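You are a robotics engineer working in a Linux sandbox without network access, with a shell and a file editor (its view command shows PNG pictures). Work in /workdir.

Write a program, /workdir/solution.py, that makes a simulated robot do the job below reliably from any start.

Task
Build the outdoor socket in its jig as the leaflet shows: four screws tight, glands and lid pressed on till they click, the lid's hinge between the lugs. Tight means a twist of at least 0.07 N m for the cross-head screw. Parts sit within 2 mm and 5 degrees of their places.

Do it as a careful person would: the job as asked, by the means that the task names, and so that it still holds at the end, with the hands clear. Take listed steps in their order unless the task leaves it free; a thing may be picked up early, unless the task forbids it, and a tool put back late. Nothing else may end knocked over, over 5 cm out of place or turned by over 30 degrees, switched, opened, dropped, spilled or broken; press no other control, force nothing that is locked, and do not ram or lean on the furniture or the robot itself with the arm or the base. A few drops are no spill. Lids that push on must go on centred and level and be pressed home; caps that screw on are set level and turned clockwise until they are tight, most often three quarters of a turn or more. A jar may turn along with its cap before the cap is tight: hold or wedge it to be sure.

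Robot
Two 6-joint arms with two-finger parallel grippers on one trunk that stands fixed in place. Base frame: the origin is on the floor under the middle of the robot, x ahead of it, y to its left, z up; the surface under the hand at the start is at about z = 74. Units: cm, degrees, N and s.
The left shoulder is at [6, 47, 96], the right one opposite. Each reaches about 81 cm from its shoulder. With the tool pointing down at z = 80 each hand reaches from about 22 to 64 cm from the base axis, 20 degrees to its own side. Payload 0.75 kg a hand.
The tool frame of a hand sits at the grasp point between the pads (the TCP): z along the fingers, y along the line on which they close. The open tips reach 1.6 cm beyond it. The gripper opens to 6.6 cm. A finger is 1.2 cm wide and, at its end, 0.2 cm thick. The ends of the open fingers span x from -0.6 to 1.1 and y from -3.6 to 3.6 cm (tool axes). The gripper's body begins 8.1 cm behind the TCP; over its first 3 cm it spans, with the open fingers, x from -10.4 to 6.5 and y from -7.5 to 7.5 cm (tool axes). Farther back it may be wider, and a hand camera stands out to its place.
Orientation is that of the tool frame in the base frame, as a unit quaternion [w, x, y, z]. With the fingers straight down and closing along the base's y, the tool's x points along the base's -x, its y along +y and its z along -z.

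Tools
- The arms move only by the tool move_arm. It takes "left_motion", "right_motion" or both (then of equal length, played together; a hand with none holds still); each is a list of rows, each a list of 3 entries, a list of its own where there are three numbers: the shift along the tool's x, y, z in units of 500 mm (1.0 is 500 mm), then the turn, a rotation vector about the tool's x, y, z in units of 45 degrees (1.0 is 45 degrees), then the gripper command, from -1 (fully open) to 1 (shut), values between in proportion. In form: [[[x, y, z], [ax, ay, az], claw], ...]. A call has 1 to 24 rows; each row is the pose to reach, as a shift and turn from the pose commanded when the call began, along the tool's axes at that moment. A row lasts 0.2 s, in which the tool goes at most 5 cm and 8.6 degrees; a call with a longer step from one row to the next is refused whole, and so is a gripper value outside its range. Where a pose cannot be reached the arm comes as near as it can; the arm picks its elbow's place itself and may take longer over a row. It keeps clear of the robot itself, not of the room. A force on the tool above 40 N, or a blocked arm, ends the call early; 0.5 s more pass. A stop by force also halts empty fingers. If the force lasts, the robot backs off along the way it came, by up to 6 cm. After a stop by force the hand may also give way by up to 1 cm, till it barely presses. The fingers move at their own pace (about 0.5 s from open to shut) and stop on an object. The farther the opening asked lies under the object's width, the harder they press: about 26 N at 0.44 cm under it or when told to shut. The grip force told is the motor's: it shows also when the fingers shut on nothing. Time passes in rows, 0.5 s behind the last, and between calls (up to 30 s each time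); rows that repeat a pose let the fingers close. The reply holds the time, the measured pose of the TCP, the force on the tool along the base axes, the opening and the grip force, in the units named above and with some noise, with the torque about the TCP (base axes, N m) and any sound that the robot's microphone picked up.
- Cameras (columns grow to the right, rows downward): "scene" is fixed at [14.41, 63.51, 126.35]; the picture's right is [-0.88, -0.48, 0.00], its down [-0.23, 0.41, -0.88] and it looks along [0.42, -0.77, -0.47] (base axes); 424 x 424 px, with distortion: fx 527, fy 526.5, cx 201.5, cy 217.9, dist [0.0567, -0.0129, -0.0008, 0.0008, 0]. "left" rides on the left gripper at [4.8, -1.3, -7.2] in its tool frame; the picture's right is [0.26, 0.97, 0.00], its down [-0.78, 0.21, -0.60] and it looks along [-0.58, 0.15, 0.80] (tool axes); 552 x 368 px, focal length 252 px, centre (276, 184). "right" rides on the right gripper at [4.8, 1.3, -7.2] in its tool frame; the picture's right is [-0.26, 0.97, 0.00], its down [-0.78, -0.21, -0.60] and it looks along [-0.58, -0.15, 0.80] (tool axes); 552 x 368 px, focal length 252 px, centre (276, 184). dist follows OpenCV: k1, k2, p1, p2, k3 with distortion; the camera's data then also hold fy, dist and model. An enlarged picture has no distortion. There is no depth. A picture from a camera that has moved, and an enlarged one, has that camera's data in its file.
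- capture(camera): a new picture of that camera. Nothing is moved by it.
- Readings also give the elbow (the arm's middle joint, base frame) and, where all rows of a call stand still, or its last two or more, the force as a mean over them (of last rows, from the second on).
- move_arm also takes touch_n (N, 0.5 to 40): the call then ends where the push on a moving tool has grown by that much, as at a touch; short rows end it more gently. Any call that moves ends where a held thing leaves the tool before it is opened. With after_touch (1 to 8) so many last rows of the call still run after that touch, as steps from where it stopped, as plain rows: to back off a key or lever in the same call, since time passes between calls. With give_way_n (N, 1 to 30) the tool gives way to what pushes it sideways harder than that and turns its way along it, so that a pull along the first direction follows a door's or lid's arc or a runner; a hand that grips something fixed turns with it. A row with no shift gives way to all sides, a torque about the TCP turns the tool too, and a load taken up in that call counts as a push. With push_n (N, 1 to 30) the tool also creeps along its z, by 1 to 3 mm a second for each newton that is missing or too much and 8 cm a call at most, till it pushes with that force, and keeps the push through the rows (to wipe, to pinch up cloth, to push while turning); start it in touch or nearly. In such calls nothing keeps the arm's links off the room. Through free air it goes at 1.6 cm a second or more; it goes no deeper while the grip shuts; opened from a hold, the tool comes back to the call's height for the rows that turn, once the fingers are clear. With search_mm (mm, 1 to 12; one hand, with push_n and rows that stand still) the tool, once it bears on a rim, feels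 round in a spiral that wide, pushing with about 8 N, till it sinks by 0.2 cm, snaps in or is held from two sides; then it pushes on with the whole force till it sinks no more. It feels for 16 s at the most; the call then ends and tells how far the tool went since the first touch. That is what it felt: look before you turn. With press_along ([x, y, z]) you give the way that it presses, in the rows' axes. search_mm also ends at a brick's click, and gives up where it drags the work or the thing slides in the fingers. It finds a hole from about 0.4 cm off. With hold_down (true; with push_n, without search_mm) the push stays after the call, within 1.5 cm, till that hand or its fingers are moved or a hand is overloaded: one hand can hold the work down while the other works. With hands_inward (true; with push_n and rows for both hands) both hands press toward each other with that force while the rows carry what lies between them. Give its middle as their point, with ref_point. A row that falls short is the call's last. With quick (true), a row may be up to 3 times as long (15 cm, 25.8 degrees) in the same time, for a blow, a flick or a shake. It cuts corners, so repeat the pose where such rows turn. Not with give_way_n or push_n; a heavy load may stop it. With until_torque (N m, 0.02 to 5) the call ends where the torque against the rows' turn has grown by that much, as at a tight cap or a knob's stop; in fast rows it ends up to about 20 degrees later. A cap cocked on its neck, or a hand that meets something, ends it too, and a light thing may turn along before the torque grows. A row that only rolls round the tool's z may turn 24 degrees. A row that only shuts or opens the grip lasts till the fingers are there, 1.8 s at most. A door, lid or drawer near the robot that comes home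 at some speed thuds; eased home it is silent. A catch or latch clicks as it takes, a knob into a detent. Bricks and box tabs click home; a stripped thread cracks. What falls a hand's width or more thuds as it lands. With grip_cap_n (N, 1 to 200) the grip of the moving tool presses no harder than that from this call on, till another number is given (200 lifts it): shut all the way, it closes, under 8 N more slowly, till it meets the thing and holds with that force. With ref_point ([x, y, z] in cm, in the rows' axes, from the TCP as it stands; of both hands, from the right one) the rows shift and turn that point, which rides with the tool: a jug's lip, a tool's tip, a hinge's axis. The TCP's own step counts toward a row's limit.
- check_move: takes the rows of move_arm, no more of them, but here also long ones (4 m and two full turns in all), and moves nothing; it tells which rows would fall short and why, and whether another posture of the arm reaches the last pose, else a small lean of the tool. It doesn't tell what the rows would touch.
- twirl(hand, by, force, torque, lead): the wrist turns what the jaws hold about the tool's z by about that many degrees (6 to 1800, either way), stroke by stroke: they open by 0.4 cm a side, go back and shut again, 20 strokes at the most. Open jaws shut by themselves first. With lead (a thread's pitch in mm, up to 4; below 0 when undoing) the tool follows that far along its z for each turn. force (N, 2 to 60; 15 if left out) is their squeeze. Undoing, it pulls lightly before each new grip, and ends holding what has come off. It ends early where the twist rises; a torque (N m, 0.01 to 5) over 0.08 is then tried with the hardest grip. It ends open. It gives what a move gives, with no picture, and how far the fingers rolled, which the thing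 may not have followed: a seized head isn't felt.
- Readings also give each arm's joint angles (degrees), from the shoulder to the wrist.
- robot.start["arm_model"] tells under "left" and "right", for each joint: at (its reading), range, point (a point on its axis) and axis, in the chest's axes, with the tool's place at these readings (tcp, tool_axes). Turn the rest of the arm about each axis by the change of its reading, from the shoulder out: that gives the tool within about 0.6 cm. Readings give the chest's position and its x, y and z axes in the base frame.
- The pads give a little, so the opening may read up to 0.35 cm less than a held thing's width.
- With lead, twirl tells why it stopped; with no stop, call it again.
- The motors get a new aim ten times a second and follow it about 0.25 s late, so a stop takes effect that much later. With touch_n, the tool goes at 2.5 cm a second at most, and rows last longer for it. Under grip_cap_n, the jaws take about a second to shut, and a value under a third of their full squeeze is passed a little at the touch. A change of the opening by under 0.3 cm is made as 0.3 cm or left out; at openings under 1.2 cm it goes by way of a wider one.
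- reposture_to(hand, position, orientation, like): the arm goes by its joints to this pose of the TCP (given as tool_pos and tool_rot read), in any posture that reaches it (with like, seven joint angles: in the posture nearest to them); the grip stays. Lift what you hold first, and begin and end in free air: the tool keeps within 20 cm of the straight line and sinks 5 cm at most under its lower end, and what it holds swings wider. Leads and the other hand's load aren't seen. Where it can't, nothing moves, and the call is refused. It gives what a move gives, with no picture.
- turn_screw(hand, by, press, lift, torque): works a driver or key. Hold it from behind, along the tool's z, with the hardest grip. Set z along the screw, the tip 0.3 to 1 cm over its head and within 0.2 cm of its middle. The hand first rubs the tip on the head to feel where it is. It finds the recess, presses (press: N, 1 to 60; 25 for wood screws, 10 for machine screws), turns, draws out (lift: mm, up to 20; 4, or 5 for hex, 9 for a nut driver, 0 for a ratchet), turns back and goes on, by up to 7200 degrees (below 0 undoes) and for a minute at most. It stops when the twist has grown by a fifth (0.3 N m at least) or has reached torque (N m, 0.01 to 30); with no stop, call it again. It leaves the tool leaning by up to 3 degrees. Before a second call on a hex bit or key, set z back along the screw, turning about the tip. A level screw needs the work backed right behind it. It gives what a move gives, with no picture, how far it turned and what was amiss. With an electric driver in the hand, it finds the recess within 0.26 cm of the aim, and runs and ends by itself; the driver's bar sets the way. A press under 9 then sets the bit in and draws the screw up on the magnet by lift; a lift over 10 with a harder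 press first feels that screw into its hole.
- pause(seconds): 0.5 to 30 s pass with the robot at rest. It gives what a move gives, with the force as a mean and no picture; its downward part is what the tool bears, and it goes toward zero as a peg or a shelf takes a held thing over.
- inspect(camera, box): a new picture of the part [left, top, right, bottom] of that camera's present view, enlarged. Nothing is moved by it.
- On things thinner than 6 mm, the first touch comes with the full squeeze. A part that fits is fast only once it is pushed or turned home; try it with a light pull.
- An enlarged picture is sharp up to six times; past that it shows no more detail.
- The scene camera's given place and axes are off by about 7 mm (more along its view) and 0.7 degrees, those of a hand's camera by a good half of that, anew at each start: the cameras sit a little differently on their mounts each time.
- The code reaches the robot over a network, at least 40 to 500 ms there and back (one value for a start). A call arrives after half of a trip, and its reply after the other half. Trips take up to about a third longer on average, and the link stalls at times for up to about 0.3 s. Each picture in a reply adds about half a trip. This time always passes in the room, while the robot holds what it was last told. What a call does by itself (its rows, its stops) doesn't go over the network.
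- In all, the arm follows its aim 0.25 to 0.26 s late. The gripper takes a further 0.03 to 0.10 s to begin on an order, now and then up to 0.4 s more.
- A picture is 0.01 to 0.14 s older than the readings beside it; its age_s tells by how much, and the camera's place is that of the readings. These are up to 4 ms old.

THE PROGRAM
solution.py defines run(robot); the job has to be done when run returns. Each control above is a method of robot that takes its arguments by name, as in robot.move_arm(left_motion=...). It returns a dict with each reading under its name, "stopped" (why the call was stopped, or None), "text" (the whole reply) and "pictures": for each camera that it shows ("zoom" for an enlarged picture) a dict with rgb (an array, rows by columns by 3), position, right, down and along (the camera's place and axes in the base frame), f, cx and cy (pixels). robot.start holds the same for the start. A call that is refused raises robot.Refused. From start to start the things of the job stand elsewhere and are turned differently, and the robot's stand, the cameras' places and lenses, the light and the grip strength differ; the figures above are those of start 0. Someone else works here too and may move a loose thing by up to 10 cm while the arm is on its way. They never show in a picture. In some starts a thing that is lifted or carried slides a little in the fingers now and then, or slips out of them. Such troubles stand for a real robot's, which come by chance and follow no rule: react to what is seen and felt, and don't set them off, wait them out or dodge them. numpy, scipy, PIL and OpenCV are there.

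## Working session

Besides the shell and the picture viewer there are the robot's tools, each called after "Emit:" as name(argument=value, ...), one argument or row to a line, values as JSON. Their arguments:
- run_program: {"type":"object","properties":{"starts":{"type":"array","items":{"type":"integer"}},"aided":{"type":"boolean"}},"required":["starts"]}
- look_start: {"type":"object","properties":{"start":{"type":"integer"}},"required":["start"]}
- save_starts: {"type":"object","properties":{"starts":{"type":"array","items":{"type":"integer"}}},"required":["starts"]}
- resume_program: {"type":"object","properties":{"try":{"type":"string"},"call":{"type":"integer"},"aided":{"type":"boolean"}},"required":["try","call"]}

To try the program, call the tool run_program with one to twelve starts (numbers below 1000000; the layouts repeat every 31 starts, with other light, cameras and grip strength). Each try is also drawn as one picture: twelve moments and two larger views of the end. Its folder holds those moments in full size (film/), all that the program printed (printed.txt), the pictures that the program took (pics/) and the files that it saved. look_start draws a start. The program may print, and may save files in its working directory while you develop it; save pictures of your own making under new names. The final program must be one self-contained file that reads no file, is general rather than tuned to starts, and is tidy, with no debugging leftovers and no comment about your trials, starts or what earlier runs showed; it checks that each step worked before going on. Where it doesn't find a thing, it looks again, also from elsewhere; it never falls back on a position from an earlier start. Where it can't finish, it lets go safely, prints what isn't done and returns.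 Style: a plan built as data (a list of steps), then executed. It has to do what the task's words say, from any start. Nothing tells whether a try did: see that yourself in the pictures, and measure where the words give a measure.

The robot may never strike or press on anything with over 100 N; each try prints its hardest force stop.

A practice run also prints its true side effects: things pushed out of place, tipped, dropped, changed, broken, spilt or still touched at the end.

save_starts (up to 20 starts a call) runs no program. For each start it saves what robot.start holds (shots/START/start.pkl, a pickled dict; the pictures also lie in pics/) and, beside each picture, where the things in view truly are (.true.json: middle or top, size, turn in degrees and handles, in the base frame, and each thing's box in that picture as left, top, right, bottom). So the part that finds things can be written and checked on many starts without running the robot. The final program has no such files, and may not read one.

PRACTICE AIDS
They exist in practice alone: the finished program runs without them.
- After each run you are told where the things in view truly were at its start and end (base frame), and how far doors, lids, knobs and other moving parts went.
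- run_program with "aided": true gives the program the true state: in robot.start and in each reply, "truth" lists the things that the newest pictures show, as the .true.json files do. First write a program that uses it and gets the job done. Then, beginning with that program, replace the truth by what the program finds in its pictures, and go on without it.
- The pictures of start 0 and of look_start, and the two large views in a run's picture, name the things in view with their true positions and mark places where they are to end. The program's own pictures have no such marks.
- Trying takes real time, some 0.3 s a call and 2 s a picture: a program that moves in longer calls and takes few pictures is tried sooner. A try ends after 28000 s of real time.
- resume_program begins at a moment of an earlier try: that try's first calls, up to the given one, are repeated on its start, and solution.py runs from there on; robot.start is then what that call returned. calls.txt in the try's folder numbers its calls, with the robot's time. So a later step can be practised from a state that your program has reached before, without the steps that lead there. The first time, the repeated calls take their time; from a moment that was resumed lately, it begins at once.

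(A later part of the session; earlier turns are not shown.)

```bash
cd /workdir && cat src/85_job.py src/88_plan.py src/90_run.py
```

```text
# ---------------------------------------------------------------- the job

SEEKING = np.vstack([[0, 0], ring(0.18, 5)[[0, 2, 4, 1, 3]], ring(0.35, 7)[[0, 3, 6, 2, 5, 1, 4]]])    # strokes across a hole


class Job(Driving):
    """The steps of the leaflet."""

    def calibrate_cameras(self):
        for arm in self.arms:
            self.calibrate(arm)

    def survey(self):
        self.search(self.things[:8])

    def fetch(self, part, aside=False):
        """Gets a part into a hand that can seat it, and gives that arm, the grip and the seat.  Or only puts it aside."""
        self.stow_driver()
        if self.holder(part):
            self.travel(self.holder(part), self.holder(part).lifted)
            self.regard(self.holder(part), 0.3, 4)
        for _ in range(10):
            if not self.holder(part):
                self.search([self.carrier(part)])
                self.errand = self.plan(part, aside)
                if not self.errand:
                    self.make_way(part)
                    continue
                if not self.pick(self.errand[0], part, self.errand[1]):
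                    continue
            arm, grip, goal, last = self.errand
            if not last:
                self.set_down(arm, grip, goal)
            if last or aside:
                return arm, grip, goal
        raise Trouble('could not get hold of the ' + part.name)

    def make_way(self, part):
        """Puts aside what keeps the hands from a part or its seat, or else rakes the part out to where they reach it."""
        for other in (self.strip, self.gasket, self.insert, self.lid):
            if other is not part and other.T is not None and not other.fixed:
                T, other.T = other.T, None
                helps = self.plan(part)
                other.T = T
                if helps and self.plan(other, True):
                    self.fetch(other, True)
                    return
        if not part.pinches or part.T[2, 3] > part.height + 0.5 or not self.choices(part, [self.jig.T @ part.seat], True):
            raise Trouble('there is no way to bring the %s to its place' % part.name)
        self.rake(part)
        self.stow_driver()

    def sight_jig(self, arm, tool):
        """Corrects the hand's pose by the jig, from a place near `tool` where the held part hides little of it."""
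        def merit(T):
            q = arm.solve(T, goal, spare=1)
            if q is None or self.room(self.balls(arm, q, arm.width), self.placed()) < 1.5:
                return -np.inf
            view = inv(T @ arm.camera)
            points = apply(view @ self.jig.T, self.jig.spots)
            shapes = [(make_fingers(round(arm.width, 2)), inv(arm.camera)), (arm.held.shape, inv(arm.camera) @ arm.grip)]
            shown = arm.lens.holds(arm.lens.pixels(points)) & (cast(shapes, points)[2] < 0)
            return min(shown.mean(), 0.6) - 0.006 * arm.apart(q, goal)

        goal = arm.line(tool, q=arm.solve(tool))[-1]
        views = [pose((x, y, z)) @ tool for x in (-8, -4, -2, 0, 2, 4) for y in (-8, -4, 0, 4, 8) for z in (0, 3)]
        for T in sorted(views, key=merit, reverse=True)[:3]:
            self.travel(arm, arm.solve(T, goal))
            if self.locate(arm, self.jig, sure=0.5):
                return
        raise Trouble('the jig does not show')

    def line_up(self, arm, seat, height, reference, within=0.08):
        """Brings the held part to rest on the axis of its seat, that far from it."""
        part, way, place = arm.held, -seat[:3, 2], inv(reference.T) @ seat
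        for attempt in range(6):
            self.regard(arm)
            if not self.locate(arm, reference, sure=0.45):
                raise Trouble('the %s does not show' % reference.name)
            T, point = reference.T @ place @ pose(Z * height) @ inv(arm.grip), apply(arm.grip, Z * part.shape.low[2])
            off = arm.off(T, point)
            print('  line up', off.round(2), rotvec(arm.T @ inv(T)).round(1))  # DEV
            if arm.near(T, way, point, within * (1.2 + attempt / 4), 0.25) and norm(rotvec(arm.T @ inv(T))) < 1.2:
                return T, point
            arm.settle(T, way, point, within * (1 + attempt / 4))
        raise Trouble('the %s cannot be lined up' % part.name)

    def bring(self, part):
        """Fetches a part and holds it before its seat."""
        arm, grip, seat = self.fetch(part)
        tool = seat @ pose(Z * part.lift) @ inv(arm.grip)
        self.sight_jig(arm, tool)
        self.travel(arm, tool)
        return arm, grip, seat

    def leave(self, arm, grip, seat, away=4.0):
        """Lets go of a part at its seat and backs off."""
        part = self.release(arm, grip.loose)
        part.T, part.fixed = seat, True
        arm.go(pose(seat[:3, 2] * away) @ arm.T, step=0.6, rest=2)
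        arm.jaws(OPEN)

    def misfit(self, arm, part, reference):
        """How far a part is seen to lie from its seat: shift and turn in its own axes.  None if it does not show."""
        if not self.locate(arm, reference, sure=0.45):
            return None
        pic = self.snap(arm, apply(part.T, part.shape.points), 1.0)
        prior = spread(0.3, 0.3, 4, 4) if part.period else spread(0.3, 0.02, 4, 4)
        fit = self.match(arm, pic, part, [part.T] * 2, 0.6, prior)
        return untwist(inv(part.T) @ arm.T @ arm.camera @ fit.T) if fit.score > 0.55 and fit.count > 60 else None

    def verify(self, arm, part, reference, across=0.2, up=0.25, tilt=3.0):
        """Makes sure that a part lies in its seat."""
        seat, off = part.T, self.misfit(arm, part, reference)
        for arm, q in self.viewpoints(part.middle, 18) if off is None else ():
            self.travel(arm, q)
            off = self.misfit(arm, part, self.jig)
            if off is not None:
                break
        print('  misfit', part.name, off)  # DEV
        if off is None:
            raise Trouble('the %s does not show in its place' % part.name)
        if norm(off[:2]) > across or abs(off[2]) > up or norm(off[3:]) > tilt:
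            part.T, part.fixed = seat @ twist(off), False
            raise Trouble('the %s does not sit right' % part.name)

    def build_in(self, part):
        """From now on the jig is known by the looks of this part too."""
        self.jig.hold(self.jig.holds + [(part, inv(self.jig.T) @ part.T)])

    def press_home(self, arm, way, point, forces):
        """Pushes ever harder till there is a click."""
        T = arm.T
        for force in forces:
            arm.push([way * force * k for k in (0.7, 0.85, 1)], point, T)
            print('   press', force, arm.off(T, point).round(2), arm.force.round(1))  # DEV
            if 'snap' in arm.heard:
                break
        arm.push([way * force * k for k in (0.6, 0.3, 0)], point, arm.T)
        return 'snap' in arm.heard

    def seat_box(self):
        arm, grip, seat = self.bring(self.box)
        _, point = self.line_up(arm, seat, 5.9, self.jig, 0.1)
        arm.feel(seat @ inv(arm.grip), -Z, 0.4, point, force=5, step=0.4)
        self.leave(arm, grip, seat)
        self.verify(arm, self.box, self.jig)
        self.build_in(self.box)

    def seat_strip(self):
        """Lets the end in the fingers find the pocket, and draws the other end over it."""
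        arm, grip, seat = self.bring(self.strip)
        self.line_up(arm, seat, 4.0, self.jig, 0.15)
        T, point = self.line_up(arm, pose(-X * 0.12) @ seat, 0.8, self.jig, 0.06)
        low = pose(-Z * 0.8) @ T
        arm.wriggle(low, -Z, apply(arm.grip, Z), np.outer((0, 0.2, -0.2, 0.35, -0.35, 0), Y), 0.22)
        arm.wriggle(pose(Y * arm.off(low)[1]) @ low, -Z, point, [X * 0.3], 0)
        self.regard(arm)  # DEV
        self.locate(arm, self.jig, sure=0.45)  # DEV
        print('  held at', untwist(inv(seat) @ arm.T @ arm.grip))  # DEV
        grip.loose = arm.width + 0.32
        self.leave(arm, grip, seat, 5.0)
        self.verify(arm, self.strip, self.box, 0.2, 0.3, 5)

    def seat_gland(self, number):
        gland = self.glands[number]
        arm, grip, seat = self.bring(gland)
        _, point = self.line_up(arm, seat, 1.2, self.jig, 0.06)
        T, way, arm.heard = seat @ inv(arm.grip), -seat[:3, 2], ''
        inside = (arm.feel(T, way, 0.3, point, force=4) < 0.6 or
                  arm.wriggle(pose(-way * 0.4) @ T, way, point, SEEKING @ seat[:3, :2].T, 0.2))
        if not (inside and self.press_home(arm, way, point, (10, 14, 18, 22, 26))):
            arm.go(seat @ pose(Z * gland.lift) @ inv(arm.grip), step=0.4)
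            raise Trouble('the %s did not click' % gland.name)
        self.leave(arm, grip, seat, gland.lift)

    def seat_gasket(self):
        arm, grip, seat = self.bring(self.gasket)
        self.line_up(arm, seat, 1.3, self.jig, 0.12)
        self.line_up(arm, seat, grip.drop, self.jig, 0.06)
        self.leave(arm, grip, seat)
        self.verify(arm, self.gasket, self.jig)
        self.build_in(self.gasket)

    def seat_insert(self):
        arm, grip, seat = self.bring(self.insert)
        self.line_up(arm, seat, 3.5, self.jig, 0.2)
        _, point = self.line_up(arm, seat, 1.0, self.jig, 0.05)
        arm.feel(seat @ inv(arm.grip), -Z, 0.3, point, force=4)
        self.leave(arm, grip, seat)
        self.verify(arm, self.insert, self.jig)
        self.build_in(self.insert)

    def seat_screw(self, number):
        screw = self.screws[number]
        arm, grip, seat = self.bring(screw)
        for _ in range(4):
            T, point = self.line_up(arm, seat, 1.45, self.jig, 0.04)
            if arm.feel(seat @ inv(arm.grip), -Z, 0.0, point, force=2.0, step=0.25) < 0.38:
                break
            arm.go(pose(Z * 0.3) @ T, step=0.4)
        self.leave(arm, grip, seat)
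        self.verify(arm, screw, self.jig, 0.25, 0.3, 20)

    def drive(self, number):
        """Runs a screw in till the driver's clutch clicks."""
        screw = self.screws[number]
        arm = self.holder(self.driver) or self.take_driver()
        hole = apply(self.jig.T, screw.seat[:3, 3])
        head = self.stance(arm, hole)
        self.travel(arm, pose(Z * 2) @ head @ inv(arm.grip))
        if self.locate(arm, self.jig, sure=0.45) and self.locate(arm, screw, 0.2):
            head[:2, 3] += np.clip(screw.T[:3, 3] - hole, -0.08, 0.08)[:2]
        _, tip = self.line_up(arm, head, 0.6, self.jig, 0.15)
        T = head @ inv(arm.grip)
        for _ in range(4):
            arm.settle(pose(-Z * 0.1) @ T, point=tip, within=0.08, depth=0.15)
            arm.feel(T, -Z, 1.0, tip, force=1.5)
            if arm.near(T, Z, tip, 0.2, 1.0):
                break
        arm.heard, forces = '', np.linspace(2, 12, 5)
        for _ in range(8):
            arm.push([-Z * force for force in forces], tip, pose(Z * arm.off(T, tip)[2]) @ T, rest=10)
            forces = [12]
            if 'click' in arm.heard:
                break
        sunk = arm.near(pose(-Z * 0.8) @ T, Z, tip, 0.3, 0.25)
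        print('   drive', arm.off(T, tip), arm.force)  # DEV
        arm.push([-Z * 6, -Z * 2], tip)
        unwound = arm.T @ arm.grip @ turned(Z * 3) @ inv(arm.grip)
        arm.go(unwound, step=0.3, rest=2)
        arm.go(pose(Z * 1.8) @ unwound, step=0.25, rest=2)
        if 'click' not in arm.heard or not sunk:
            raise Trouble('%s did not run in tight' % screw.name)
        screw.T = pose(hole - Z * 0.43)

    def stow_driver(self):
        arm = self.holder(self.driver)
        if not arm:
            return
        arm.shift, arm.tilt = self.at_block[0].copy(), self.at_block[1]
        self.bore.T = self.block.T
        mouth = self.stance(arm, self.bore.T[:3, 3], -Z * BORE_DEPTH, yaw_of(self.block.T) + np.arange(-15, 16, 3))
        self.travel(arm, pose(Z * 2.5) @ mouth @ inv(arm.grip))
        if not self.locate(arm, self.bore, 1.2):
            raise Trouble('the hole in the tool block does not show')
        above, tip = self.line_up(arm, pose(self.bore.T[:3, 3], mouth), 0.8, self.bore, 0.12)
        if arm.feel(pose(-Z * (0.8 + BORE_DEPTH)) @ above, -Z, 0.8, tip, force=3.5, step=0.4) > 1:
            arm.go(above, step=0.5)
            raise Trouble('the driver does not go into the tool block')
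        arm.push([np.zeros(3)])
        self.release(arm, OPEN)
        self.driver.T = pose(self.bore.T[:3, 3] - Z * BORE_DEPTH, levelled(self.driver.T))
        self.driver.hold([(self.block, inv(self.driver.T) @ self.block.T)])
        arm.go(arm.T @ pose(-Z * 7), rest=2)

    def seat_lid(self):
        arm, grip, seat = self.bring(self.lid)
        self.line_up(arm, seat, 1.8, self.jig, 0.15)
        _, point = self.line_up(arm, seat, 0.9, self.jig, 0.05)
        arm.heard = ''
        arm.feel(seat @ inv(arm.grip), -Z, 0.2, point, force=4)
        if not self.press_home(arm, -Z, point, (8, 11, 14, 17, 20)):
            arm.go(seat @ pose(Z * self.lid.lift) @ inv(arm.grip), step=0.4)
            raise Trouble('the lid did not click')
        self.leave(arm, grip, seat)
        self.verify(arm, self.lid, self.jig, 0.25, 0.4, 9)

    def clear_hands(self):
        for arm in self.arms:
            self.park(arm)

    def give_up(self):
        """Puts down what the hands hold and takes them clear."""
        for arm in self.arms:
            with contextlib.suppress(Trouble, self.robot.Refused):
                if arm.held is self.driver:
                    self.stow_driver()
                elif arm.held:
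                    arm.held.T = arm.T @ arm.grip
                    places = [p @ T for p in self.relays(arm.held, 0) for T in self.spun(arm.held, np.eye(4), 30)]
                    for place in [p for p in places if arm.solve(p @ inv(arm.grip), spare=5) is not None][:1]:
                        self.set_down(arm, self.errand[1], place)
                self.park(arm)


# ---------------------------------------------------------------- the plan

PLAN = [
    ('see how the cameras sit', Job.calibrate_cameras),
    ('find the jig, the parts and the driver', Job.survey),
    ('set the box into the jig', Job.seat_box),
    ('lay the terminal strip into its pocket', Job.seat_strip),
    ('press in the right gland', Job.seat_gland, 0),
    ('press in the left gland', Job.seat_gland, 1),
    ('lay the gasket on the box', Job.seat_gasket),
    ('set the insert on the gasket', Job.seat_insert),
    *[('stand screw %d in its hole' % (k + 1), Job.seat_screw, k) for k in range(4)],
    *[('drive screw %d tight' % (k + 1), Job.drive, k) for k in (0, 3, 1, 2)],
    ('put the driver back', Job.stow_driver),
    ('press the lid on', Job.seat_lid),
    ('take the hands clear', Job.clear_hands),
]


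def attempt(job, task, step, arguments):
    """Does a step, and again if it goes wrong.  Tells whether it worked in the end."""
    for _ in range(4):
        try:
            step(job, *arguments)
            return True
        except (Trouble, job.robot.Refused) as trouble:
            print('Trying to %s: %s' % (task, trouble))
    return False


def run(robot):
    job = Job(robot)
    for number, (task, step, *arguments) in enumerate(PLAN):
        if not attempt(job, task, step, arguments):
            job.give_up()
            print('Not done: ' + '; '.join(left[0] for left in PLAN[number:]))
            return
    print('The socket is built.')
```

```bash
cd /workdir && cat dev/tail.py dev/full.py dev/mk.py dev/lib.py dev/v.py dev/moved.py dev/t_plan.py
```

```text
# ================================================================ DEV
import pickle, base64, zlib
np.set_printoptions(suppress=True, linewidth=200, precision=2)
import builtins
_out = open('dev.txt', 'w')
def print(*a, **k):
    builtins.print(*a, **k, file=_out, flush=True)
    if str(a[0]).startswith(('TROUBLE', 'ALL DONE', 'CRASH')): builtins.print(*a)
class Counted:
    def __init__(s, robot, n=0):
        s._r, s.n, s.pics, s.truth, s.clock = robot, n, 0, None, 0
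        s.start = robot.start
    def __getattr__(s, k):
        f = getattr(s._r, k)
        if k == 'Refused': return f
        def g(**a):
            s.n += 1
            r = f(**a)
            if k == 'inspect': s.pics += 1
            s.truth = r.get('truth', s.truth); s.clock = r.get('clock', s.clock)
            if k == 'check_move' and 'short' in r['text']: print('  [%d] CHECK' % s.n, r['text'][:400])
            if 'out of reach' in r['text']: print('  [%d] SHORT' % s.n, [l for l in r['text'].split('\n') if 'out of reach' in l])
            if r.get('stopped'): print('  [%d] STOPPED' % s.n, r['stopped'])
            for l in r['text'].split('\n'):
                if any(w in l.lower() for w in ('sound', 'snap', 'click', 'thud', 'crack', 'heard', 'microphone')): print('  [%d] ' % s.n, l[:200])
            return r
        return g
LOG = []
_match = Eyes.match
def _m(self, arm, pic, thing, guesses, reach, prior):
    fit = _match(self, arm, pic, thing, guesses, reach, prior)
    if pic.f > arm.lens.f * 1.001 or len(guesses) < 4:
        W = arm.T @ arm.camera @ fit.T; g = min(guesses, key=lambda g: norm(rotvec(inv(g) @ W)))
        print('  [%d p%d] %s sees %s %.2f n%d reach %.1f d' % (self.robot.n, self.robot.pics, arm.side[0], thing.name, fit.score, fit.count, reach), (W - g)[:3, 3], rotvec(W @ inv(g)).round(1))
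        names = {id(t.shape): t.name for t in self.things}
        LOG.append(dict(n=self.robot.n, p=self.robot.pics, side=arm.side, name=thing.name, holds=[(h.name, T) for h, T in thing.holds], T=fit.T, score=fit.score, guesses=guesses, reach=reach, prior=prior,
                        others=[(names.get(id(s), round(arm.width, 2)), T) for s, T in self.around(arm, thing, guesses[0])],
                        cam=arm.T @ arm.camera, camera=arm.camera, q=arm.q, truth=self.robot.truth, shift=arm.shift.copy(), tilt=arm.tilt))
    return fit
Eyes.match = _m
def traced(cls, name, show):
    f = getattr(cls, name)
    def g(self, *a, **k):
        r = f(self, *a, **k); print('[%d] %s' % (self.robot.n, name), show(self, r, *a, **k)); return r
    setattr(cls, name, g)
traced(Driving, 'clearing', lambda s, r, p: (p.T[:3, 3], r))
traced(Hands, 'plan', lambda s, r, p, *a: r and (p.name, a, r[0].side, r[1].lean, apply(r[1].T, TIP), 'F' if r[1].flipped else 'n', r[2][:2, 3], round(yaw_of(r[2])), (r[2] @ r[1].T)[:3, 2], r[3]))
traced(Hands, 'pick', lambda s, r, arm, p, g: (r, arm.width, None if not r else untwist(g.T @ arm.grip)))
traced(Arm, 'jaws', lambda s, r, o, *a: (o, s.width))
traced(Arm, 'settle', lambda s, r, T, *a, **k: (s.off(T), rotvec(s.T @ inv(T))))
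SET = []
_follow = Arm.follow
def _f(self, path, learn=0.6, rest=1, **o):
    sag, q0 = self.sag.copy(), self.q
    r = _follow(self, path, learn, rest, **o)
    if learn != 0.6: SET.append(dict(n=self.robot.n, side=self.side, path=path[-5:], q0=q0, q=self.q, sag=sag, way=self.way, off=self.off(self.tool(path[-1])), held=self.held and self.held.name))
    return r
Arm.follow = _f
def dump(b):
    idx = lambda t: None if t is None else b.things.index(t)
    return dict(n=b.robot.n, pics=b.robot.pics, start={k: v for k, v in b.robot.start.items()},
                arms=[{k: (idx(v) if k == 'held' else v) for k, v in a.__dict__.items() if k not in ('robot', 'lens')} for a in b.arms],
                things=[dict({k: v for k, v in t.__dict__.items() if k in ('T', 'fixed', 'height', 'done')}, holds=[(idx(h), T) for h, T in t.holds]) for t in b.things],
                extra=getattr(b, 'extra', None), at_block=getattr(b, 'at_block', None))
def mark(b, name):
    d = dump(b); st = d['start'] = {k: v for k, v in d['start'].items() if k != 'truth'}
    st['pictures'] = {k: {kk: (vv[:1, :1] * 0 if kk == 'rgb' else vv) for kk, vv in v.items()} for k, v in st['pictures'].items()}
    pickle.dump(d, open('at_%s.pkl' % name, 'wb')); print('MARK', name, 'call', b.robot.n, 'clock', b.robot.clock)
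def begin(cls, robot, state):
    if state is None:
        b = cls(Counted(robot)); b.extra = None; return b
    d = pickle.loads(zlib.decompress(base64.b64decode(state)))
    r = Counted(robot, d['n']); r.start = d['start']
    for v in r.start['pictures'].values(): v['rgb'] = np.zeros((368, 552, 3), np.uint8)
    b = cls(r); b.extra = d['extra']; b.at_block = d.get('at_block')
    for a, s in zip(b.arms, d['arms']):
        a.__dict__.update(s); a.held = None if s['held'] is None else b.things[s['held']]
    for t, s in zip(b.things, d['things']):
        t.__dict__.update(s); t.hold([(b.things[i], T) for i, T in s['holds']])
    return b
def tru(b, name):
    for t in b.robot.truth or []:
        if name in t['name']: print('  TRUTH', t['name'], t['centre'], 'yaw', wrap(t.get('yaw', 0) + 90), 'tilt', t.get('tilt'))
def run(robot):
    b = begin(Job, robot, STATE)
    try: experiment(b)
    except Trouble as e: print('TROUBLE', e)
    except Exception:
        import traceback; print('CRASH', traceback.format_exc()[-700:])
    finally:
        pickle.dump(LOG, open('log.pkl', 'wb')); pickle.dump(SET, open('set.pkl', 'wb')); mark(b, 'end'); print(('.' * 99 + '\n') * 0, end='')
def again(f, *a, n=3):
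    for k in range(n):
        try: return f(*a)
        except Slipped as e: print('SLIP', e)
    raise Trouble('slips')
def near_truth(b, name, p):
    c=[t for t in b.robot.truth or [] if name in t['name']]
    if c:
        t=min(c,key=lambda x:norm(np.subtract(x['centre'][:2],p[:2]))); print('  TRUTH', t['name'], t.get('pivot',t['centre']), 'yaw', t.get('yaw',t.get('now')), 'tilt', t.get('tilt'), t.get('foot_top_z','')); return t
def experiment(b):
    import time,traceback
    for k,(task,step,*args) in enumerate(PLAN):
        if k<(b.extra or 0): continue
        b.extra=k; mark(b,'s%d'%k); print('STEP',k,task); t0=time.process_time()
        for attempt in range(3):
            try: step(b,*args); break
            except (Trouble,b.robot.Refused) as e: print('TROUBLE in',k,task,':',e)
        else: return
        print('CPU %.0f'%(time.process_time()-t0))
    print('ALL DONE')
# usage: mk.py experiment.py [RUN_START mark]
import sys,glob,base64,zlib,pickle
s=''.join(open(f).read() for f in sorted(glob.glob('/workdir/src/[1-8]*.py')))+open('/workdir/dev/tail.py').read()+open(sys.argv[1]).read()
st=None
if len(sys.argv)>2:
    f=sorted(glob.glob('/workdir/runs/%s*/at_%s.pkl'%(sys.argv[2],sys.argv[3])),key=len)[0]; raw=open(f,'rb').read(); st=base64.b64encode(zlib.compress(raw)).decode(); print(f,'call',pickle.loads(raw)['n'])
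open('/workdir/solution.py','w').write(s+'\nSTATE=%r\n'%st)
compile(open('/workdir/solution.py').read(),'s','exec')
import glob,sys
sys.path.insert(0,'/workdir/dev')
from u import save,mont,load,truth
import pickle,json,time
import os
for _f in sorted(glob.glob('/workdir/src/*.py')):
    if os.path.basename(_f)<os.environ.get('UPTO','89'): exec(compile(open(_f).read(),_f,'exec'))
np.set_printoptions(suppress=True,linewidth=200,precision=3)
def picfile(run,i):
    f=glob.glob(f'/workdir/runs/{run:03d}_*/pics/{i:03d}_*.png')[0]
    d=json.load(open(f[:-3]+'json')); d['rgb']=cv2.imread(f)[...,::-1].copy(); return Picture(d)
def draw(pic,items,k=2,crop=True,gain=1.0):
    im=cv2.resize(np.clip(pic.rgb*float(gain),0,255).astype(np.uint8),None,fx=k,fy=k,interpolation=cv2.INTER_CUBIC); us=[]
    for i,(sh,T) in enumerate(items):
        o=Outline(pic,sh,T,[x for j,x in enumerate(items) if j!=i],3.0)
        if not len(o.P): continue
        u,n,off,w=o.search(pic,T,3); g=(w*np.exp(-.5*(off/1.)**2)).max(1)
        if i==0: us=u
        for p,q,sg in zip(u,g,o.signed):
            c=((0,255,0) if sg else (0,255,255)) if q>.3 else ((255,0,0) if sg else (255,0,255))
            x,y=np.round((p+.5)*k-.5).astype(int); im[max(y,0):y+2,max(x,0):x+2]=c
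    if crop and len(us):
        a=np.maximum((us.min(0)-15)*k,0).astype(int); b=((us.max(0)+15)*k).astype(int); im=im[a[1]:b[1],a[0]:b[0]]
    return im
def tune(make,par,free,obs,iters=6,widths=(3,1.5,1),step=0.01,verbose=True,prior=None):
    "obs: list of [pic,T,others]; refines poses and the shape's parameters together"
    for it in range(iters):
        wd=widths[min(it*len(widths)//iters,len(widths)-1)]
        sh=make(**par); H=np.eye(len(free))/0.3**2; b=np.zeros(len(free))
        shp=[make(**{**par,k:par[k]+step}) for k in free]; sc=[]
        from scipy.spatial import cKDTree
        for ob in obs:
            pic=ob[0]; f=refine(pic,sh,ob[1],ob[2],widths=(wd,),prior=prior); ob[1]=T=f.T; sc.append(f.score)
            o=Outline(pic,sh,T,ob[2],2.0); u,n,off,w=o.search(pic,T,int(2.5*wd+2))
            near=w*np.exp(-.5*(off/wd)**2); tot=near.sum(1); r=(near*off).sum(1)/np.maximum(tot,1e-9); W=tot/(tot+.25)
            J=o.slopes(pic,T,np.zeros(3)); K=[]
            for s2 in shp:
                o2=Outline(pic,s2,T,ob[2],2.0); u2,n2=o2.project(pic,T)
                dd,ii=cKDTree(np.c_[u2,n2*6]).query(np.c_[u,n*6])
                K.append(np.where(dd<2.5,np.sum((u2[ii]-u)*unit(n+n2[ii]),1)/step,0))
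            K=np.array(K).T; A=(J.T*W)@J+(np.eye(6)*1e-3 if prior is None else prior); B=(J.T*W)@K; Ai=inv(A)
            H+=(K.T*W)@K-B.T@Ai@B; b+=(K.T*W)@r-B.T@Ai@((J.T*W)@r)
        d=np.linalg.solve(H,b)
        for k,x in zip(free,d): par[k]+=float(np.clip(x,-.15,.15))
    if verbose: print({k:round(v,3) for k,v in par.items()},'\n sd',np.sqrt(np.diag(inv(H))),'\n scores',np.round(sc,2))
    return par
def rectify(pic,T,o,a,b,ra,rb,ppc=40,gain=1.,grid=1.):
    "plane o+a*s+b*t in the frame T (camera frame); s to the right, t upward"
    s=np.arange(ra[0],ra[1],1/ppc); t=np.arange(rb[1],rb[0],-1/ppc); S,Tt=np.meshgrid(s,t)
    u=pic.pixels(apply(T,np.array(o)+S[...,None]*np.array(a)+Tt[...,None]*np.array(b))).astype(np.float32)
    im=np.clip(cv2.remap(pic.rgb,u[...,0],u[...,1],cv2.INTER_CUBIC)*float(gain),0,255).astype(np.uint8)
    for x in np.arange(np.ceil(ra[0]/grid)*grid,ra[1],grid):
        i=int(round((x-ra[0])*ppc)); im[::4,min(i,im.shape[1]-1)]=(255,0,0) if abs(x)<1e-6 else (0,255,0); cv2.putText(im,f'{x:g}',(i+1,10),0,.35,(255,255,0))
    for y in np.arange(np.ceil(rb[0]/grid)*grid,rb[1],grid):
        j=int(round((rb[1]-y)*ppc)); im[min(j,im.shape[0]-1),::4]=(255,0,0) if abs(y)<1e-6 else (0,255,0); cv2.putText(im,f'{y:g}',(0,j-1),0,.35,(255,255,0))
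    return im
def rundir(run): return sorted(glob.glob(f'/workdir/runs/{run}*'),key=len)[0]
def zoom(run,p):
    f=[f for f in sorted(glob.glob(rundir(run)+'/pics/*_zoom.png'),key=lambda f:int(f.split('/')[-1].split('_')[0])) if '/000_' not in f]
    n=pickle.load(open(rundir(run)+'/at_end.pkl','rb')).get('pics') or max(log(run))
    f=f[len(f)-n+p-1]
    d=json.load(open(f[:-3]+'json')); d['rgb']=cv2.imread(f)[...,::-1].copy(); return Picture(d)
SH={'jig':'JIG','stand':'STAND','electric driver':'DRIVER','box':'BOX','insert':'INSERT','lid':'LID','gasket':'GASKET','terminal strip':'STRIP','right gland':'GLAND','left gland':'GLAND','tool block':'BLOCK','gasket rest':'REST'}
def shape_of(n): return make_fingers(n) if not isinstance(n,str) else SCREW if 'screw' in n else globals()[SH[n]]
def log(run): return {e['p']:e for e in pickle.load(open(rundir(run)+'/log.pkl','rb'))}
def ob(run,p):
    e=log(run)[p]; return [zoom(run,p),e['T'],[(shape_of(n),T) for n,T in e['others']]]
class Rb: pass
def bench(run,markname='end',cls=None):
    d=pickle.load(open(rundir(run)+'/at_%s.pkl'%markname,'rb')); r=Rb(); r.start=d['start']; r.n=0
    for v in r.start['pictures'].values(): v['rgb']=np.zeros((368,552,3),np.uint8)
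    b=(cls or Job)(r)
    for a,s in zip(b.arms,d['arms']):
        a.__dict__.update(s); a.held=None if s['held'] is None else b.things[s['held']]
    for t,s in zip(b.things,d['things']):
        t.__dict__.update(s); t.hold([(b.things[i],T) for i,T in s['holds']])
    return b
def stand_at(b,e):
    arm=getattr(b,e['side']); arm.shift,arm.tilt,arm.q,arm.camera=e['shift'].copy(),e['tilt'],e['q'],e['camera']
    T=e['cam']@inv(e['camera']); arm.reading=pose(T[:3,3]-arm.shift,arm.tilt.T@T[:3,:3]); return arm

def look_of(e):
    sh=shape_of(e['name']); H=e.get('holds',[])
    return Shape(sh.solids+[s.moved(T) for n,T in H for s in shape_of(n).solids],sh.marks+[s.moved(T) for n,T in H for s in shape_of(n).marks])
def why(b,part,poses,seated,arms=None,show=25):
    rows=[]
    for arm in arms or b.arms:
      for T in poses:
        for g in part.grips:
            drop,lift,op=(g.drop,part.lift,g.loose) if seated else (0,3.,g.opening)
            q=arm.solve(T@pose(Z*drop)@g.T,np.array([0,0,0,0,60,0]),spare=2)
            if q is None: continue
            ab=arm.solve(T@pose(Z*lift)@g.T,q,spare=2)
            B=b.balls(arm,q,op,False); gaps={t.name:round(float(b.room(B,[t],False)),2) for t in b.placed(part)}; gaps['table']=round(float(b.room(B,[],False)),2)
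            k=min(gaps,key=gaps.get)
            if gaps[k]>=gaps['table']: k='table/back'
            rows.append((min(gaps.values()),arm.side[0],g.lean,'F' if g.flipped else 'n',(T@g.T)[:3,2].round(2),(T@g.T)[:3,1].round(2),k,q.round(0),None if ab is None else round(np.abs(ab-q).max())))
    for r in sorted(rows,key=lambda r:-r[0])[:show]: print(*r)
# usage: v.py RUN ncol scale p.. (suffix r = raw)
import sys; sys.path.insert(0,'/workdir/dev')
from lib import *
run=sys.argv[1]; L=log(run); ims=[]; k=float(sys.argv[3])
for a in sys.argv[4:]:
    p=int(a.rstrip('r')); pic=zoom(run,p)
    if a.endswith('r') or p not in L: im=pic.rgb.copy()
    else:
        o=ob(run,p); sh=look_of(L[p])
        im=pic.rgb.copy(); O=Outline(pic,sh,o[1],o[2],4.0)
        if len(O.P):
            u,n,off,w=O.search(pic,o[1],3); g=(w*np.exp(-.5*(off/1.2)**2)).max(1)
            for q,v,sg in zip(u,g,O.signed):
                x,y=np.round(q).astype(int); im[max(y,0):y+2,max(x,0):x+2]=((0,255,0) if sg else (0,255,255)) if v>.3 else ((255,0,0) if sg else (255,0,255))
    if k!=1: im=cv2.resize(im,None,fx=k,fy=k,interpolation=cv2.INTER_AREA if k<1 else cv2.INTER_CUBIC)
    cv2.putText(im,a,(2,12),0,.45,(255,255,0),1); ims.append(im)
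save('/tmp/a.png',mont(ims,int(sys.argv[2])))
import sys; sys.path.insert(0,'/workdir/dev')
from lib import *
L=log(sys.argv[1]); last={}
for p,e in L.items():
    for t in e['truth'] or []:
        if any(k in t['name'] for k in sys.argv[2:]) and 'shaft' not in t['name']:
            c=np.r_[t['centre'],t.get('yaw',0)/5,(t.get('tilt') or 0)/5]
            if t['name'] not in last or np.abs(c-last[t['name']][0]).max()>.25: print('p%d n%d (last seen n%s)'%(p,e['n'],last.get(t['name'],(0,0))[1]),t['name'],t['centre'],t.get('yaw'),t.get('tilt'))
            else: c=last[t['name']][0]
            last[t['name']]=(c,e['n'])
import sys; sys.path.insert(0,'/workdir/dev')
from lib import *
class Rb: pass
N={'stand':'screw stand','electric driver':'electric cross screwdriver','box':'large socket box','insert':'large socket insert','lid':'large socket lid','gasket':'large gasket','terminal strip':'terminal strip'}
J={s:(50.4,-5) for s in range(31)}; J.update({3:(55.4,-10),8:(55.4,-10),9:(50.4,-15),15:(50.4,-15),30:(50.4,-15),11:(50.4,-10),25:(55.4,-5),28:(55.4,-5)})
def world(s):
    rb=Rb(); rb.start=load(s); b=Job(rb); tr={t['name']:t for t in truth(s)}
    b.jig.T=flat(*J[s],PLATE); b.jig.fixed=True
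    for t in b.things[1:8]:
        x=tr[N[t.name]]; t.put(flat(*x["centre"][:2],t.height,x['yaw']+90*(t is not b.strip)))
    return b
def order(b): return (b.box,b.strip,*b.glands,b.gasket,b.insert,*b.screws,b.lid)
def seat(b,p):
    p.T=b.jig.T@p.seat
    for th in b.things: th.hold([h for h in th.holds if th is not p and h[0] is not p])
def upto(s,n):
    b=world(s)
    for p in order(b)[:n]: seat(b,p)
    return b
if __name__=='__main__':
  only=os.environ.get('ONLY','')
  for s in map(int,sys.argv[1:]):
    b=world(s)
    for p in order(b):
        out='%2d %-6s'%(s,p.name[:6] if 'screw' not in p.name else 'scr'+p.name[-1])
        for k in range(4) if any(o in p.name for o in only.split(',')) else ():
            t0=time.time()
            r=b.plan(p)
            if not r:
                out+=' FAIL at %s'%p.T[:2,3].round(0)
                if p.pinches: c=b.clearing(p); out+=' rake to %s %.0fs'%(c.round(0),time.time()-t0); p.T=pose(c,p.T); continue
                break
            arm,g,goal,last=r; out+=' [%.1f]'%b.risk(arm,p,g,p.T,b.placed(p))
            z=(goal@g.T)[:3,2]
            out+=' | %s L%d%s z%.2f d%.1f ->(%.0f %.0f) z%s r%.1f %.0fs'%(arm.side[0],g.lean,('F' if g.flipped else 'n')+'R'*g.rough,apply(g.T,TIP)[2],g.drop,*goal[:2,3],z.round(1),b.risk(arm,p,g,goal,b.placed(p),last),time.time()-t0)
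            p.T=goal
            for th in b.things: th.hold([h for h in th.holds if th is not p and h[0] is not p])
            if last: break
        seat(b,p)
        if len(out)>10: print(out,flush=True)
```

```bash
cd /workdir && export OMP_NUM_THREADS=1 OPENBLAS_NUM_THREADS=1 && awk '/STEP 5/,0' runs/051_start1/dev.txt | cut -c1-200 | head -60
```

```text
STEP 5 press in the left gland
[266] plan ('left gland', (False,), 'right', 30, array([0.13, 0.03, 0.6 ]), 'F', array([29., -3.]), 75, array([ 0.  ,  0.5 , -0.87]), False)
[267] jaws (3.0, 2.96)
  [271 p68] r sees stand 0.76 n398 reach 3.4 d [ 0.49 -0.31  0.04] [ 1.2 -0.  -0.5]
  [272 p69] r sees left gland 0.91 n372 reach 0.5 d [-0.03 -0.    0.05] [ 0.   0.6 -0.6]
  [274 p70] r sees left gland 0.90 n399 reach 0.5 d [ 0.01 -0.01 -0.04] [-0.4  0.4  0. ]
[275] settle (array([0.02, 0.1 , 0.01]), array([-0.32,  0.04,  0.27]))
[277] jaws (0, 2.12)
  [279 p71] r sees left gland 0.82 n331 reach 0.3 d [-0.01  0.01  0.  ] [-0.1 -0.4  0.1]
[279] pick (True, 2.12, array([-0.01,  0.  , -0.01,  0.44, -0.29, -0.21]))
  [284 p72] r sees left gland 0.47 n328 reach 0.2 d [-0.   -0.   -0.02] [-0.1  0.2 -0.1]
  [284 p72] r sees left gland 0.48 n309 reach 0.8 d [-0.01 -0.01 -0.03] [-0.4  0.6  1.7]
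   feel left 0.86 short 0.91 [0.19 0.03 0.91] [0.4 1.  1.4]
   feel left 0.66 short 0.84 [0.19 0.19 0.84] [0.4 1.4 1.1]
   feel left 0.46 short 0.63 [0.2  0.17 0.63] [0.6 1.4 1.3]
   feel left 0.26 short 0.41 [0.18 0.2  0.41] [0.6 1.6 1.4]
   feel left 0.06 short 0.21 [0.16 0.19 0.21] [0.5 1.4 1.2]
   feel left -0.14 short -0.13 [ 0.14  0.13 -0.13] [0.6 1.2 1.3]
   feel left -0.34 short -0.20 [ 0.16  0.17 -0.2 ] [0.9 1.4 1.3]
   feel left -0.54 short -0.23 [ 0.18  0.24 -0.23] [0.1 0.2 4.4]
[295] jaws (3.0, 3.02)
  [297 p73] r sees left gland 0.86 n183 reach 3.0 d [ 0.1   0.04 -0.3 ] [ 0.6 -3.   1.5]
[297] plan ('left gland', (False,), 'left', 30, array([-0.13, -0.02,  0.6 ]), 'F', array([50.73, -2.1 ]), -97, array([ 0.  , -0.87, -0.5 ]), True)
[298] jaws (3.0, 3.07)
  [304 p74] l sees left gland 0.91 n169 reach 3.2 d [-0.91  0.1   0.38] [-1.2  1.4 -1. ]
  [306 p75] l sees left gland 0.73 n411 reach 0.4 d [ 0.02 -0.02 -0.09] [-0.2  0.3 -0. ]
[308] settle (array([-0.06,  0.02, -0.03]), array([-0.08,  0.01,  0.05]))
[310] jaws (0, 2.15)
  [312 p76] l sees left gland 0.43 n346 reach 0.3 d [-0.01 -0.02  0.  ] [-1.4  1.2  0. ]
  [312 p76] l sees left gland 0.44 n354 reach 0.8 d [-0.01 -0.02  0.01] [-1.5  1.4  0.2]
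[312] pick (True, 2.15, array([-0.01, -0.  ,  0.03,  0.01, -0.08, -0.05]))
  [317 p77] l sees jig 0.59 n360 reach 2.6 d [ 1.99  0.24 -0.72] [ 3.5 -0.6  8.5]
  [320 p78] l sees left gland 0.45 n343 reach 0.2 d [-0.    0.   -0.01] [ 0.4 -0.2 -0. ]
  [320 p78] l sees left gland 0.44 n355 reach 0.8 d [ 0.1  -0.03 -0.05] [3.7 0.  8.5]
  [321 p79] l sees jig 0.38 n466 reach 0.8 d [0.78 1.07 0.39] [ 0.1 -2.2  0.3]
TROUBLE in 5 press in the left gland : the jig does not show
  [325 p80] l sees left gland 0.45 n351 reach 0.6 d [-0.02 -0.04  0.02] [-1.3  1.2  0.6]
  [325 p80] l sees left gland 0.45 n355 reach 0.8 d [-0.01 -0.05  0.02] [-1.6  1.   0.6]
  [329 p81] l sees jig 0.45 n510 reach 0.7 d [-0.18  0.45  0.18] [ 0.  -0.5  0.5]
  [332 p82] l sees jig 0.25 n761 reach 0.8 d [-0.47 -0.24  0.04] [-0.5 -1.2 -1.3]
  [335 p83] l sees jig 0.48 n526 reach 0.4 d [-0.34 -0.43 -0.11] [ 0.1 -0.6 -0. ]
TROUBLE in 5 press in the left gland : the jig does not show
  [339 p84] l sees left gland 0.44 n353 reach 0.6 d [-0.02 -0.07  0.03] [-1.6  1.2 -0.8]
  [339 p84] l sees left gland 0.45 n352 reach 0.8 d [-0.03 -0.08  0.02] [-1.7  1.2 -1.3]
  [343 p85] l sees jig 0.44 n528 reach 0.6 d [-0.14  0.44  0.18] [-0.2 -0.6  0. ]
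  [346 p86] l sees jig 0.26 n758 reach 0.8 d [-0.47 -0.25  0.05] [-0.6 -1.3 -1.2]
  [349 p87] l sees jig 0.45 n533 reach 0.4 d [-0.21 -0.2  -0.09] [ 0.3 -0.7 -0.2]
TROUBLE in 5 press in the left gland : the jig does not show
MARK end call 349 clock 568.1
```

```bash
cd /workdir && awk '/STEP 17/,0' runs/051_start26/dev.txt | cut -c1-170 | head -120
```

```text
STEP 17 press the lid on
[777] plan ('lid', (False,), 'left', 0, array([ 0.  , -0.  ,  0.35]), 'F', array([29.,  3.]), 90, array([ 0.,  0., -1.]), False)
[778] jaws (6.6, 6.56)
  [782 p221] l sees lid 0.93 n166 reach 3.2 d [-1.12  0.13 -0.04] [-0.5  2.3  0.4]
  [784 p222] l sees lid 0.89 n325 reach 0.3 d [-0.06 -0.01  0.08] [-0.2 -0.1 -0. ]
  [786 p223] l sees lid 0.89 n328 reach 0.3 d [ 0.01 -0.01  0.01] [-0.1 -0.1 -0.1]
  [788 p224] l sees lid 0.88 n328 reach 0.3 d [ 0.03  0.03 -0.03] [-0.1 -0.  -0. ]
[792] settle (array([ 0.08, -0.01, -0.05]), array([ 0.17, -0.18, -0.13]))
[794] jaws (0, 5.14)
  [796 p225] l sees lid 0.91 n303 reach 0.3 d [-0.08 -0.01  0.06] [ 0.1 -0.5 -0.1]
[796] pick (True, 5.14, array([-0.16, -0.04,  0.11, -0.02, -0.28,  0.02]))
  [800 p226] l sees lid 0.91 n300 reach 0.2 d [-0.   -0.01 -0.01] [ 0.1 -0.4 -0.1]
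   feel left 0.96 short 1.03 [0.37 0.04 1.03] [-0.   0.8  1. ]
   feel left 0.76 short 0.70 [0.25 0.16 0.7 ] [ 1.6 -2.4  0.8]
   feel left 0.56 short 0.52 [0.27 0.2  0.52] [ 1.5 -2.2  0.7]
   feel left 0.36 short 0.34 [0.21 0.27 0.34] [ 1.3 -2.1  0.9]
   feel left 0.16 short 0.23 [0.27 0.24 0.23] [ 1.  -2.4  0.7]
   feel left -0.04 short 0.21 [0.27 0.24 0.21] [ 0.4 -0.6  4.8]
[809] jaws (6.6, 6.59)
  [811 p227] l sees lid 0.97 n183 reach 3.1 d [ 0.23 -0.02  0.07] [-1.2 -3.2 -0.6]
[811] plan ('lid', (False,), 'right', 22, array([0.  , 0.  , 0.35]), 'F', array([50.35, -5.22]), 0, array([ 0.37,  0.  , -0.93]), True)
[812] jaws (6.6, 6.56)
  [818 p228] r sees lid 0.96 n194 reach 3.3 d [1.03 0.65 0.75] [1.8 6.5 0.5]
  [820 p229] r sees lid 0.87 n264 reach 0.9 d [-0.11  0.08 -0.24] [ 0.1 -3.2 -0.4]
  [822 p230] r sees lid 0.87 n301 reach 0.4 d [ 0.04 -0.05  0.01] [-0.2 -0.6  0. ]
[824] settle (array([ 0.07, -0.01,  0.02]), array([-0.  ,  0.08, -0.15]))
[826] jaws (0, 5.22)
  [828 p231] r sees lid 0.96 n297 reach 0.3 d [ 0.   -0.04  0.08] [ 0.2 -3.4 -1.3]
[828] pick (True, 5.22, array([-0.04, -0.  ,  0.06, -3.47, -0.19, -1.16]))
  [833 p232] r sees jig 0.95 n409 reach 2.4 d [ 0.15  0.23 -0.39] [ 1.2 -0.9 -0.1]
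  [836 p233] r sees lid 0.90 n298 reach 0.2 d [-0.01  0.   -0.02] [-0.1  0.6  0.1]
  [837 p234] r sees jig 0.88 n628 reach 0.3 d [ 0.05 -0.06 -0.  ] [-0.   0.  -0.2]
  line up [-0.15 -0.02  0.97] [-0.4  0.8  0. ]
[838] settle (array([-0.06,  0.02, -0.09]), array([ 0.1 , -0.38, -0.03]))
  [839 p235] r sees lid 0.86 n299 reach 0.2 d [ 0.   -0.01  0.03] [-0.1  0.7  0.2]
  [840 p236] r sees jig 0.87 n695 reach 0.2 d [ 0.03 -0.03  0.02] [-0.1 -0.1 -0.1]
  line up [-0.07  0.03 -0.08] [0.1 0.5 0.3]
  [841 p237] r sees lid 0.85 n295 reach 0.2 d [ 0.  0. -0.] [0.2 0.4 0.1]
  [842 p238] r sees jig 0.86 n718 reach 0.1 d [0.03 0.01 0.04] [ 0. -0. -0.]
  line up [-0.1   0.02  0.78] [0.2 1.  0.4]
[843] settle (array([-0.  , -0.04,  0.14]), array([ 0.2 ,  0.05, -0.02]))
  [844 p239] r sees lid 0.74 n297 reach 0.2 d [ 0.    0.   -0.01] [-0.1 -0.1 -0. ]
  [845 p240] r sees jig 0.83 n747 reach 0.2 d [-0.03 -0.03 -0.06] [-0.2  0.1 -0.1]
  line up [ 0.02 -0.03  0.18] [ 0.3 -0.2  0. ]
   feel left 0.88 short 0.65 [-0.1  -0.24  0.65] [-2.3 -1.9  0.2]
   feel left 0.68 short 0.64 [-0.07 -0.23  0.64] [-3.8 -3.   2.3]
   feel left 0.48 short 0.58 [-0.05 -0.26  0.58] [-4.6 -3.4  3.5]
   feel left 0.28 short 0.58 [-0.02 -0.25  0.58] [-3.7 -2.7  4.1]
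   press 8 [-0.02 -0.03 -0.02] [0.6 1.1 8.6]
   press 11 [-0.05 -0.05 -0.03] [ 0.9  1.5 11.7]
   press 14 [-0.06 -0.05 -0.05] [ 2.1  2.2 15.3]
   press 17 [-0.05 -0.02 -0.13] [ 2.5  2.9 16.8]
   press 20 [-0.06 -0.01 -0.18] [ 2.1  2.3 18.6]
TROUBLE in 17 press the lid on : the lid did not click
  [861 p241] r sees lid 0.95 n295 reach 0.6 d [0.01 0.03 0.11] [ 3.2 -1.8 -0. ]
  [866 p242] r sees jig 0.84 n583 reach 0.4 d [0.   0.09 0.07] [ 0.2 -0.1  0.3]
  [869 p243] r sees lid 0.90 n297 reach 0.2 d [-0.01  0.01 -0.02] [0.2 0.8 0.2]
  [870 p244] r sees jig 0.83 n602 reach 0.2 d [-0.03 -0.01 -0.03] [ 0.1 -0.  -0.1]
  line up [-0.18 -0.08  0.95] [-0.2  1.1 -0. ]
[871] settle (array([0.08, 0.01, 0.05]), array([ 0.21, -0.06,  0.  ]))
  [872 p245] r sees lid 0.88 n295 reach 0.2 d [ 0.   -0.    0.01] [-0.1  0.3  0. ]
  [873 p246] r sees jig 0.84 n631 reach 0.2 d [ 0.07 -0.01  0.04] [-0.1 -0.1 -0.1]
  line up [0.03 0.01 0.02] [0.3 0.4 0.1]
  [874 p247] r sees lid 0.88 n294 reach 0.2 d [ 0.  0. -0.] [0.2 0.2 0.1]
  [875 p248] r sees jig 0.83 n638 reach 0.1 d [0.03 0.01 0.04] [ 0. -0. -0.]
  line up [ 0.   -0.    0.88] [0.4 0.6 0.2]
[877] settle (array([-0.02, -0.01, -0.05]), array([ 0.26,  0.15, -0.12]))
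  [878 p249] r sees lid 0.87 n295 reach 0.2 d [0. 0. 0.] [ 0.2  0.2 -0. ]
  [879 p250] r sees jig 0.81 n694 reach 0.2 d [-0.03 -0.04 -0.05] [-0.1  0.1 -0.2]
  line up [-0.    0.02 -0.01] [0.6 0.3 0. ]
   feel left 0.69 short 0.48 [ 0.02 -0.16  0.48] [-1.2 -0.1  0. ]
   feel left 0.49 short 0.31 [ 0.04 -0.14  0.31] [-1.2 -0.5  0.2]
   feel left 0.29 short 0.23 [ 0.03 -0.08  0.23] [-1.4 -0.5  0.9]
   feel left 0.09 short 0.22 [ 0.07 -0.06  0.22] [-1.8 -0.9  1.9]
   feel left -0.11 short 0.22 [ 0.1  -0.    0.22] [-1.9 -0.5  3.7]
   feel left -0.31 short 0.21 [0.11 0.01 0.21] [-3.6 -1.9  5.9]
   press 8 [-0.02  0.   -0.03] [ 0.6  1.  11.9]
   press 11 [-0.04 -0.02 -0.03] [ 0.5  1.1 13.2]
   press 14 [-0.05 -0.02 -0.04] [ 1.9  2.6 16.3]
   press 17 [-0.05 -0.03 -0.04] [ 0.8  1.6 19. ]
   press 20 [-0.06 -0.03 -0.05] [ 1.6  1.6 21.3]
TROUBLE in 17 press the lid on : the lid did not click
  [897 p251] r sees lid 0.95 n293 reach 0.6 d [ 0.   -0.    0.01] [ 0.4 -0.4 -0.1]
  [902 p252] r sees jig 0.89 n573 reach 0.3 d [-0.03  0.01 -0.  ] [ 0.  -0.   0.2]
  [905 p253] r sees lid 0.91 n294 reach 0.2 d [-0.01  0.   -0.01] [0.1 1.1 0.3]
  [906 p254] r sees jig 0.87 n577 reach 0.2 d [ 0.02  0.   -0.05] [0.1 0.  0.1]
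  line up [-0.21 -0.01  1.18] [0.1 1.3 0.2]
[909] settle (array([-0.05,  0.03,  0.01]), array([-0.12,  0.12,  0.12]))
  [910 p255] r sees lid 0.89 n295 reach 0.2 d [-0.   -0.    0.01] [-0.   0.4  0.1]
  [911 p256] r sees jig 0.88 n659 reach 0.2 d [-0.02  0.    0.02] [-0.1  0.1 -0.1]
  line up [-0.05  0.01 -0.  ] [0.  0.4 0.3]
  [912 p257] r sees lid 0.88 n294 reach 0.2 d [-0.  0. -0.] [0.1 0.4 0. ]
  [913 p258] r sees jig 0.88 n680 reach 0.1 d [-0.    0.02  0.03] [ 0. -0.  0.]
  line up [-0.04 -0.01  0.86] [0.1 0.9 0.3]
[914] settle (array([-0.04,  0.01, -0.13]), array([-0.31,  0.07, -0.04]))
  [915 p259] r sees lid 0.82 n295 reach 0.2 d [-0.01 -0.01  0.03] [-0.7  1.2  0.2]
  [916 p260] r sees jig 0.84 n724 reach 0.2 d [ 0.04 -0.09 -0.05] [-0.2  0.  -0.1]
  line up [-0.09  0.07 -0.04] [-0.9  1.2  0.3]
[918] settle (array([-0.05, -0.04, -0.03]), array([-0.02, -0.09,  0.06]))
  [919 p261] r sees lid 0.76 n294 reach 0.2 d [ 0.01  0.01 -0.03] [ 0.6 -0.7 -0.1]
  [920 p262] r sees jig 0.85 n760 reach 0.3 d [ 0.01 -0.02  0.  ] [ 0.   0.  -0.1]
  line up [-0.05 -0.01 -0.06] [ 0.6 -0.8  0. ]
   feel left 0.64 short 0.64 [-0.17 -0.01  0.64] [-3.  -3.4 -0.5]
   feel left 0.44 short 0.43 [-0.18  0.    0.43] [-3.4 -3.4 -0.5]
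   feel left 0.24 short 0.29 [-0.04  0.07  0.29] [-3.3 -4.1 -0.1]
   feel left 0.04 short 0.22 [0.02 0.09 0.22] [-1.8 -0.9  7.7]
   press 8 [-0.07 -0.11 -0.04] [-0.   0.6  9.3]
   press 11 [-0.06 -0.11 -0.06] [ 0.2  1.8 14. ]
   press 14 [-0.06 -0.12 -0.08] [ 1.1  1.3 16.1]
   press 17 [-0.06 -0.12 -0.08] [ 1.6  1.8 20.2]
   press 20 [-0.06 -0.13 -0.09] [ 2.   2.5 21.8]
TROUBLE in 17 press the lid on : the lid did not click
MARK end call 931 clock 1646.1
```

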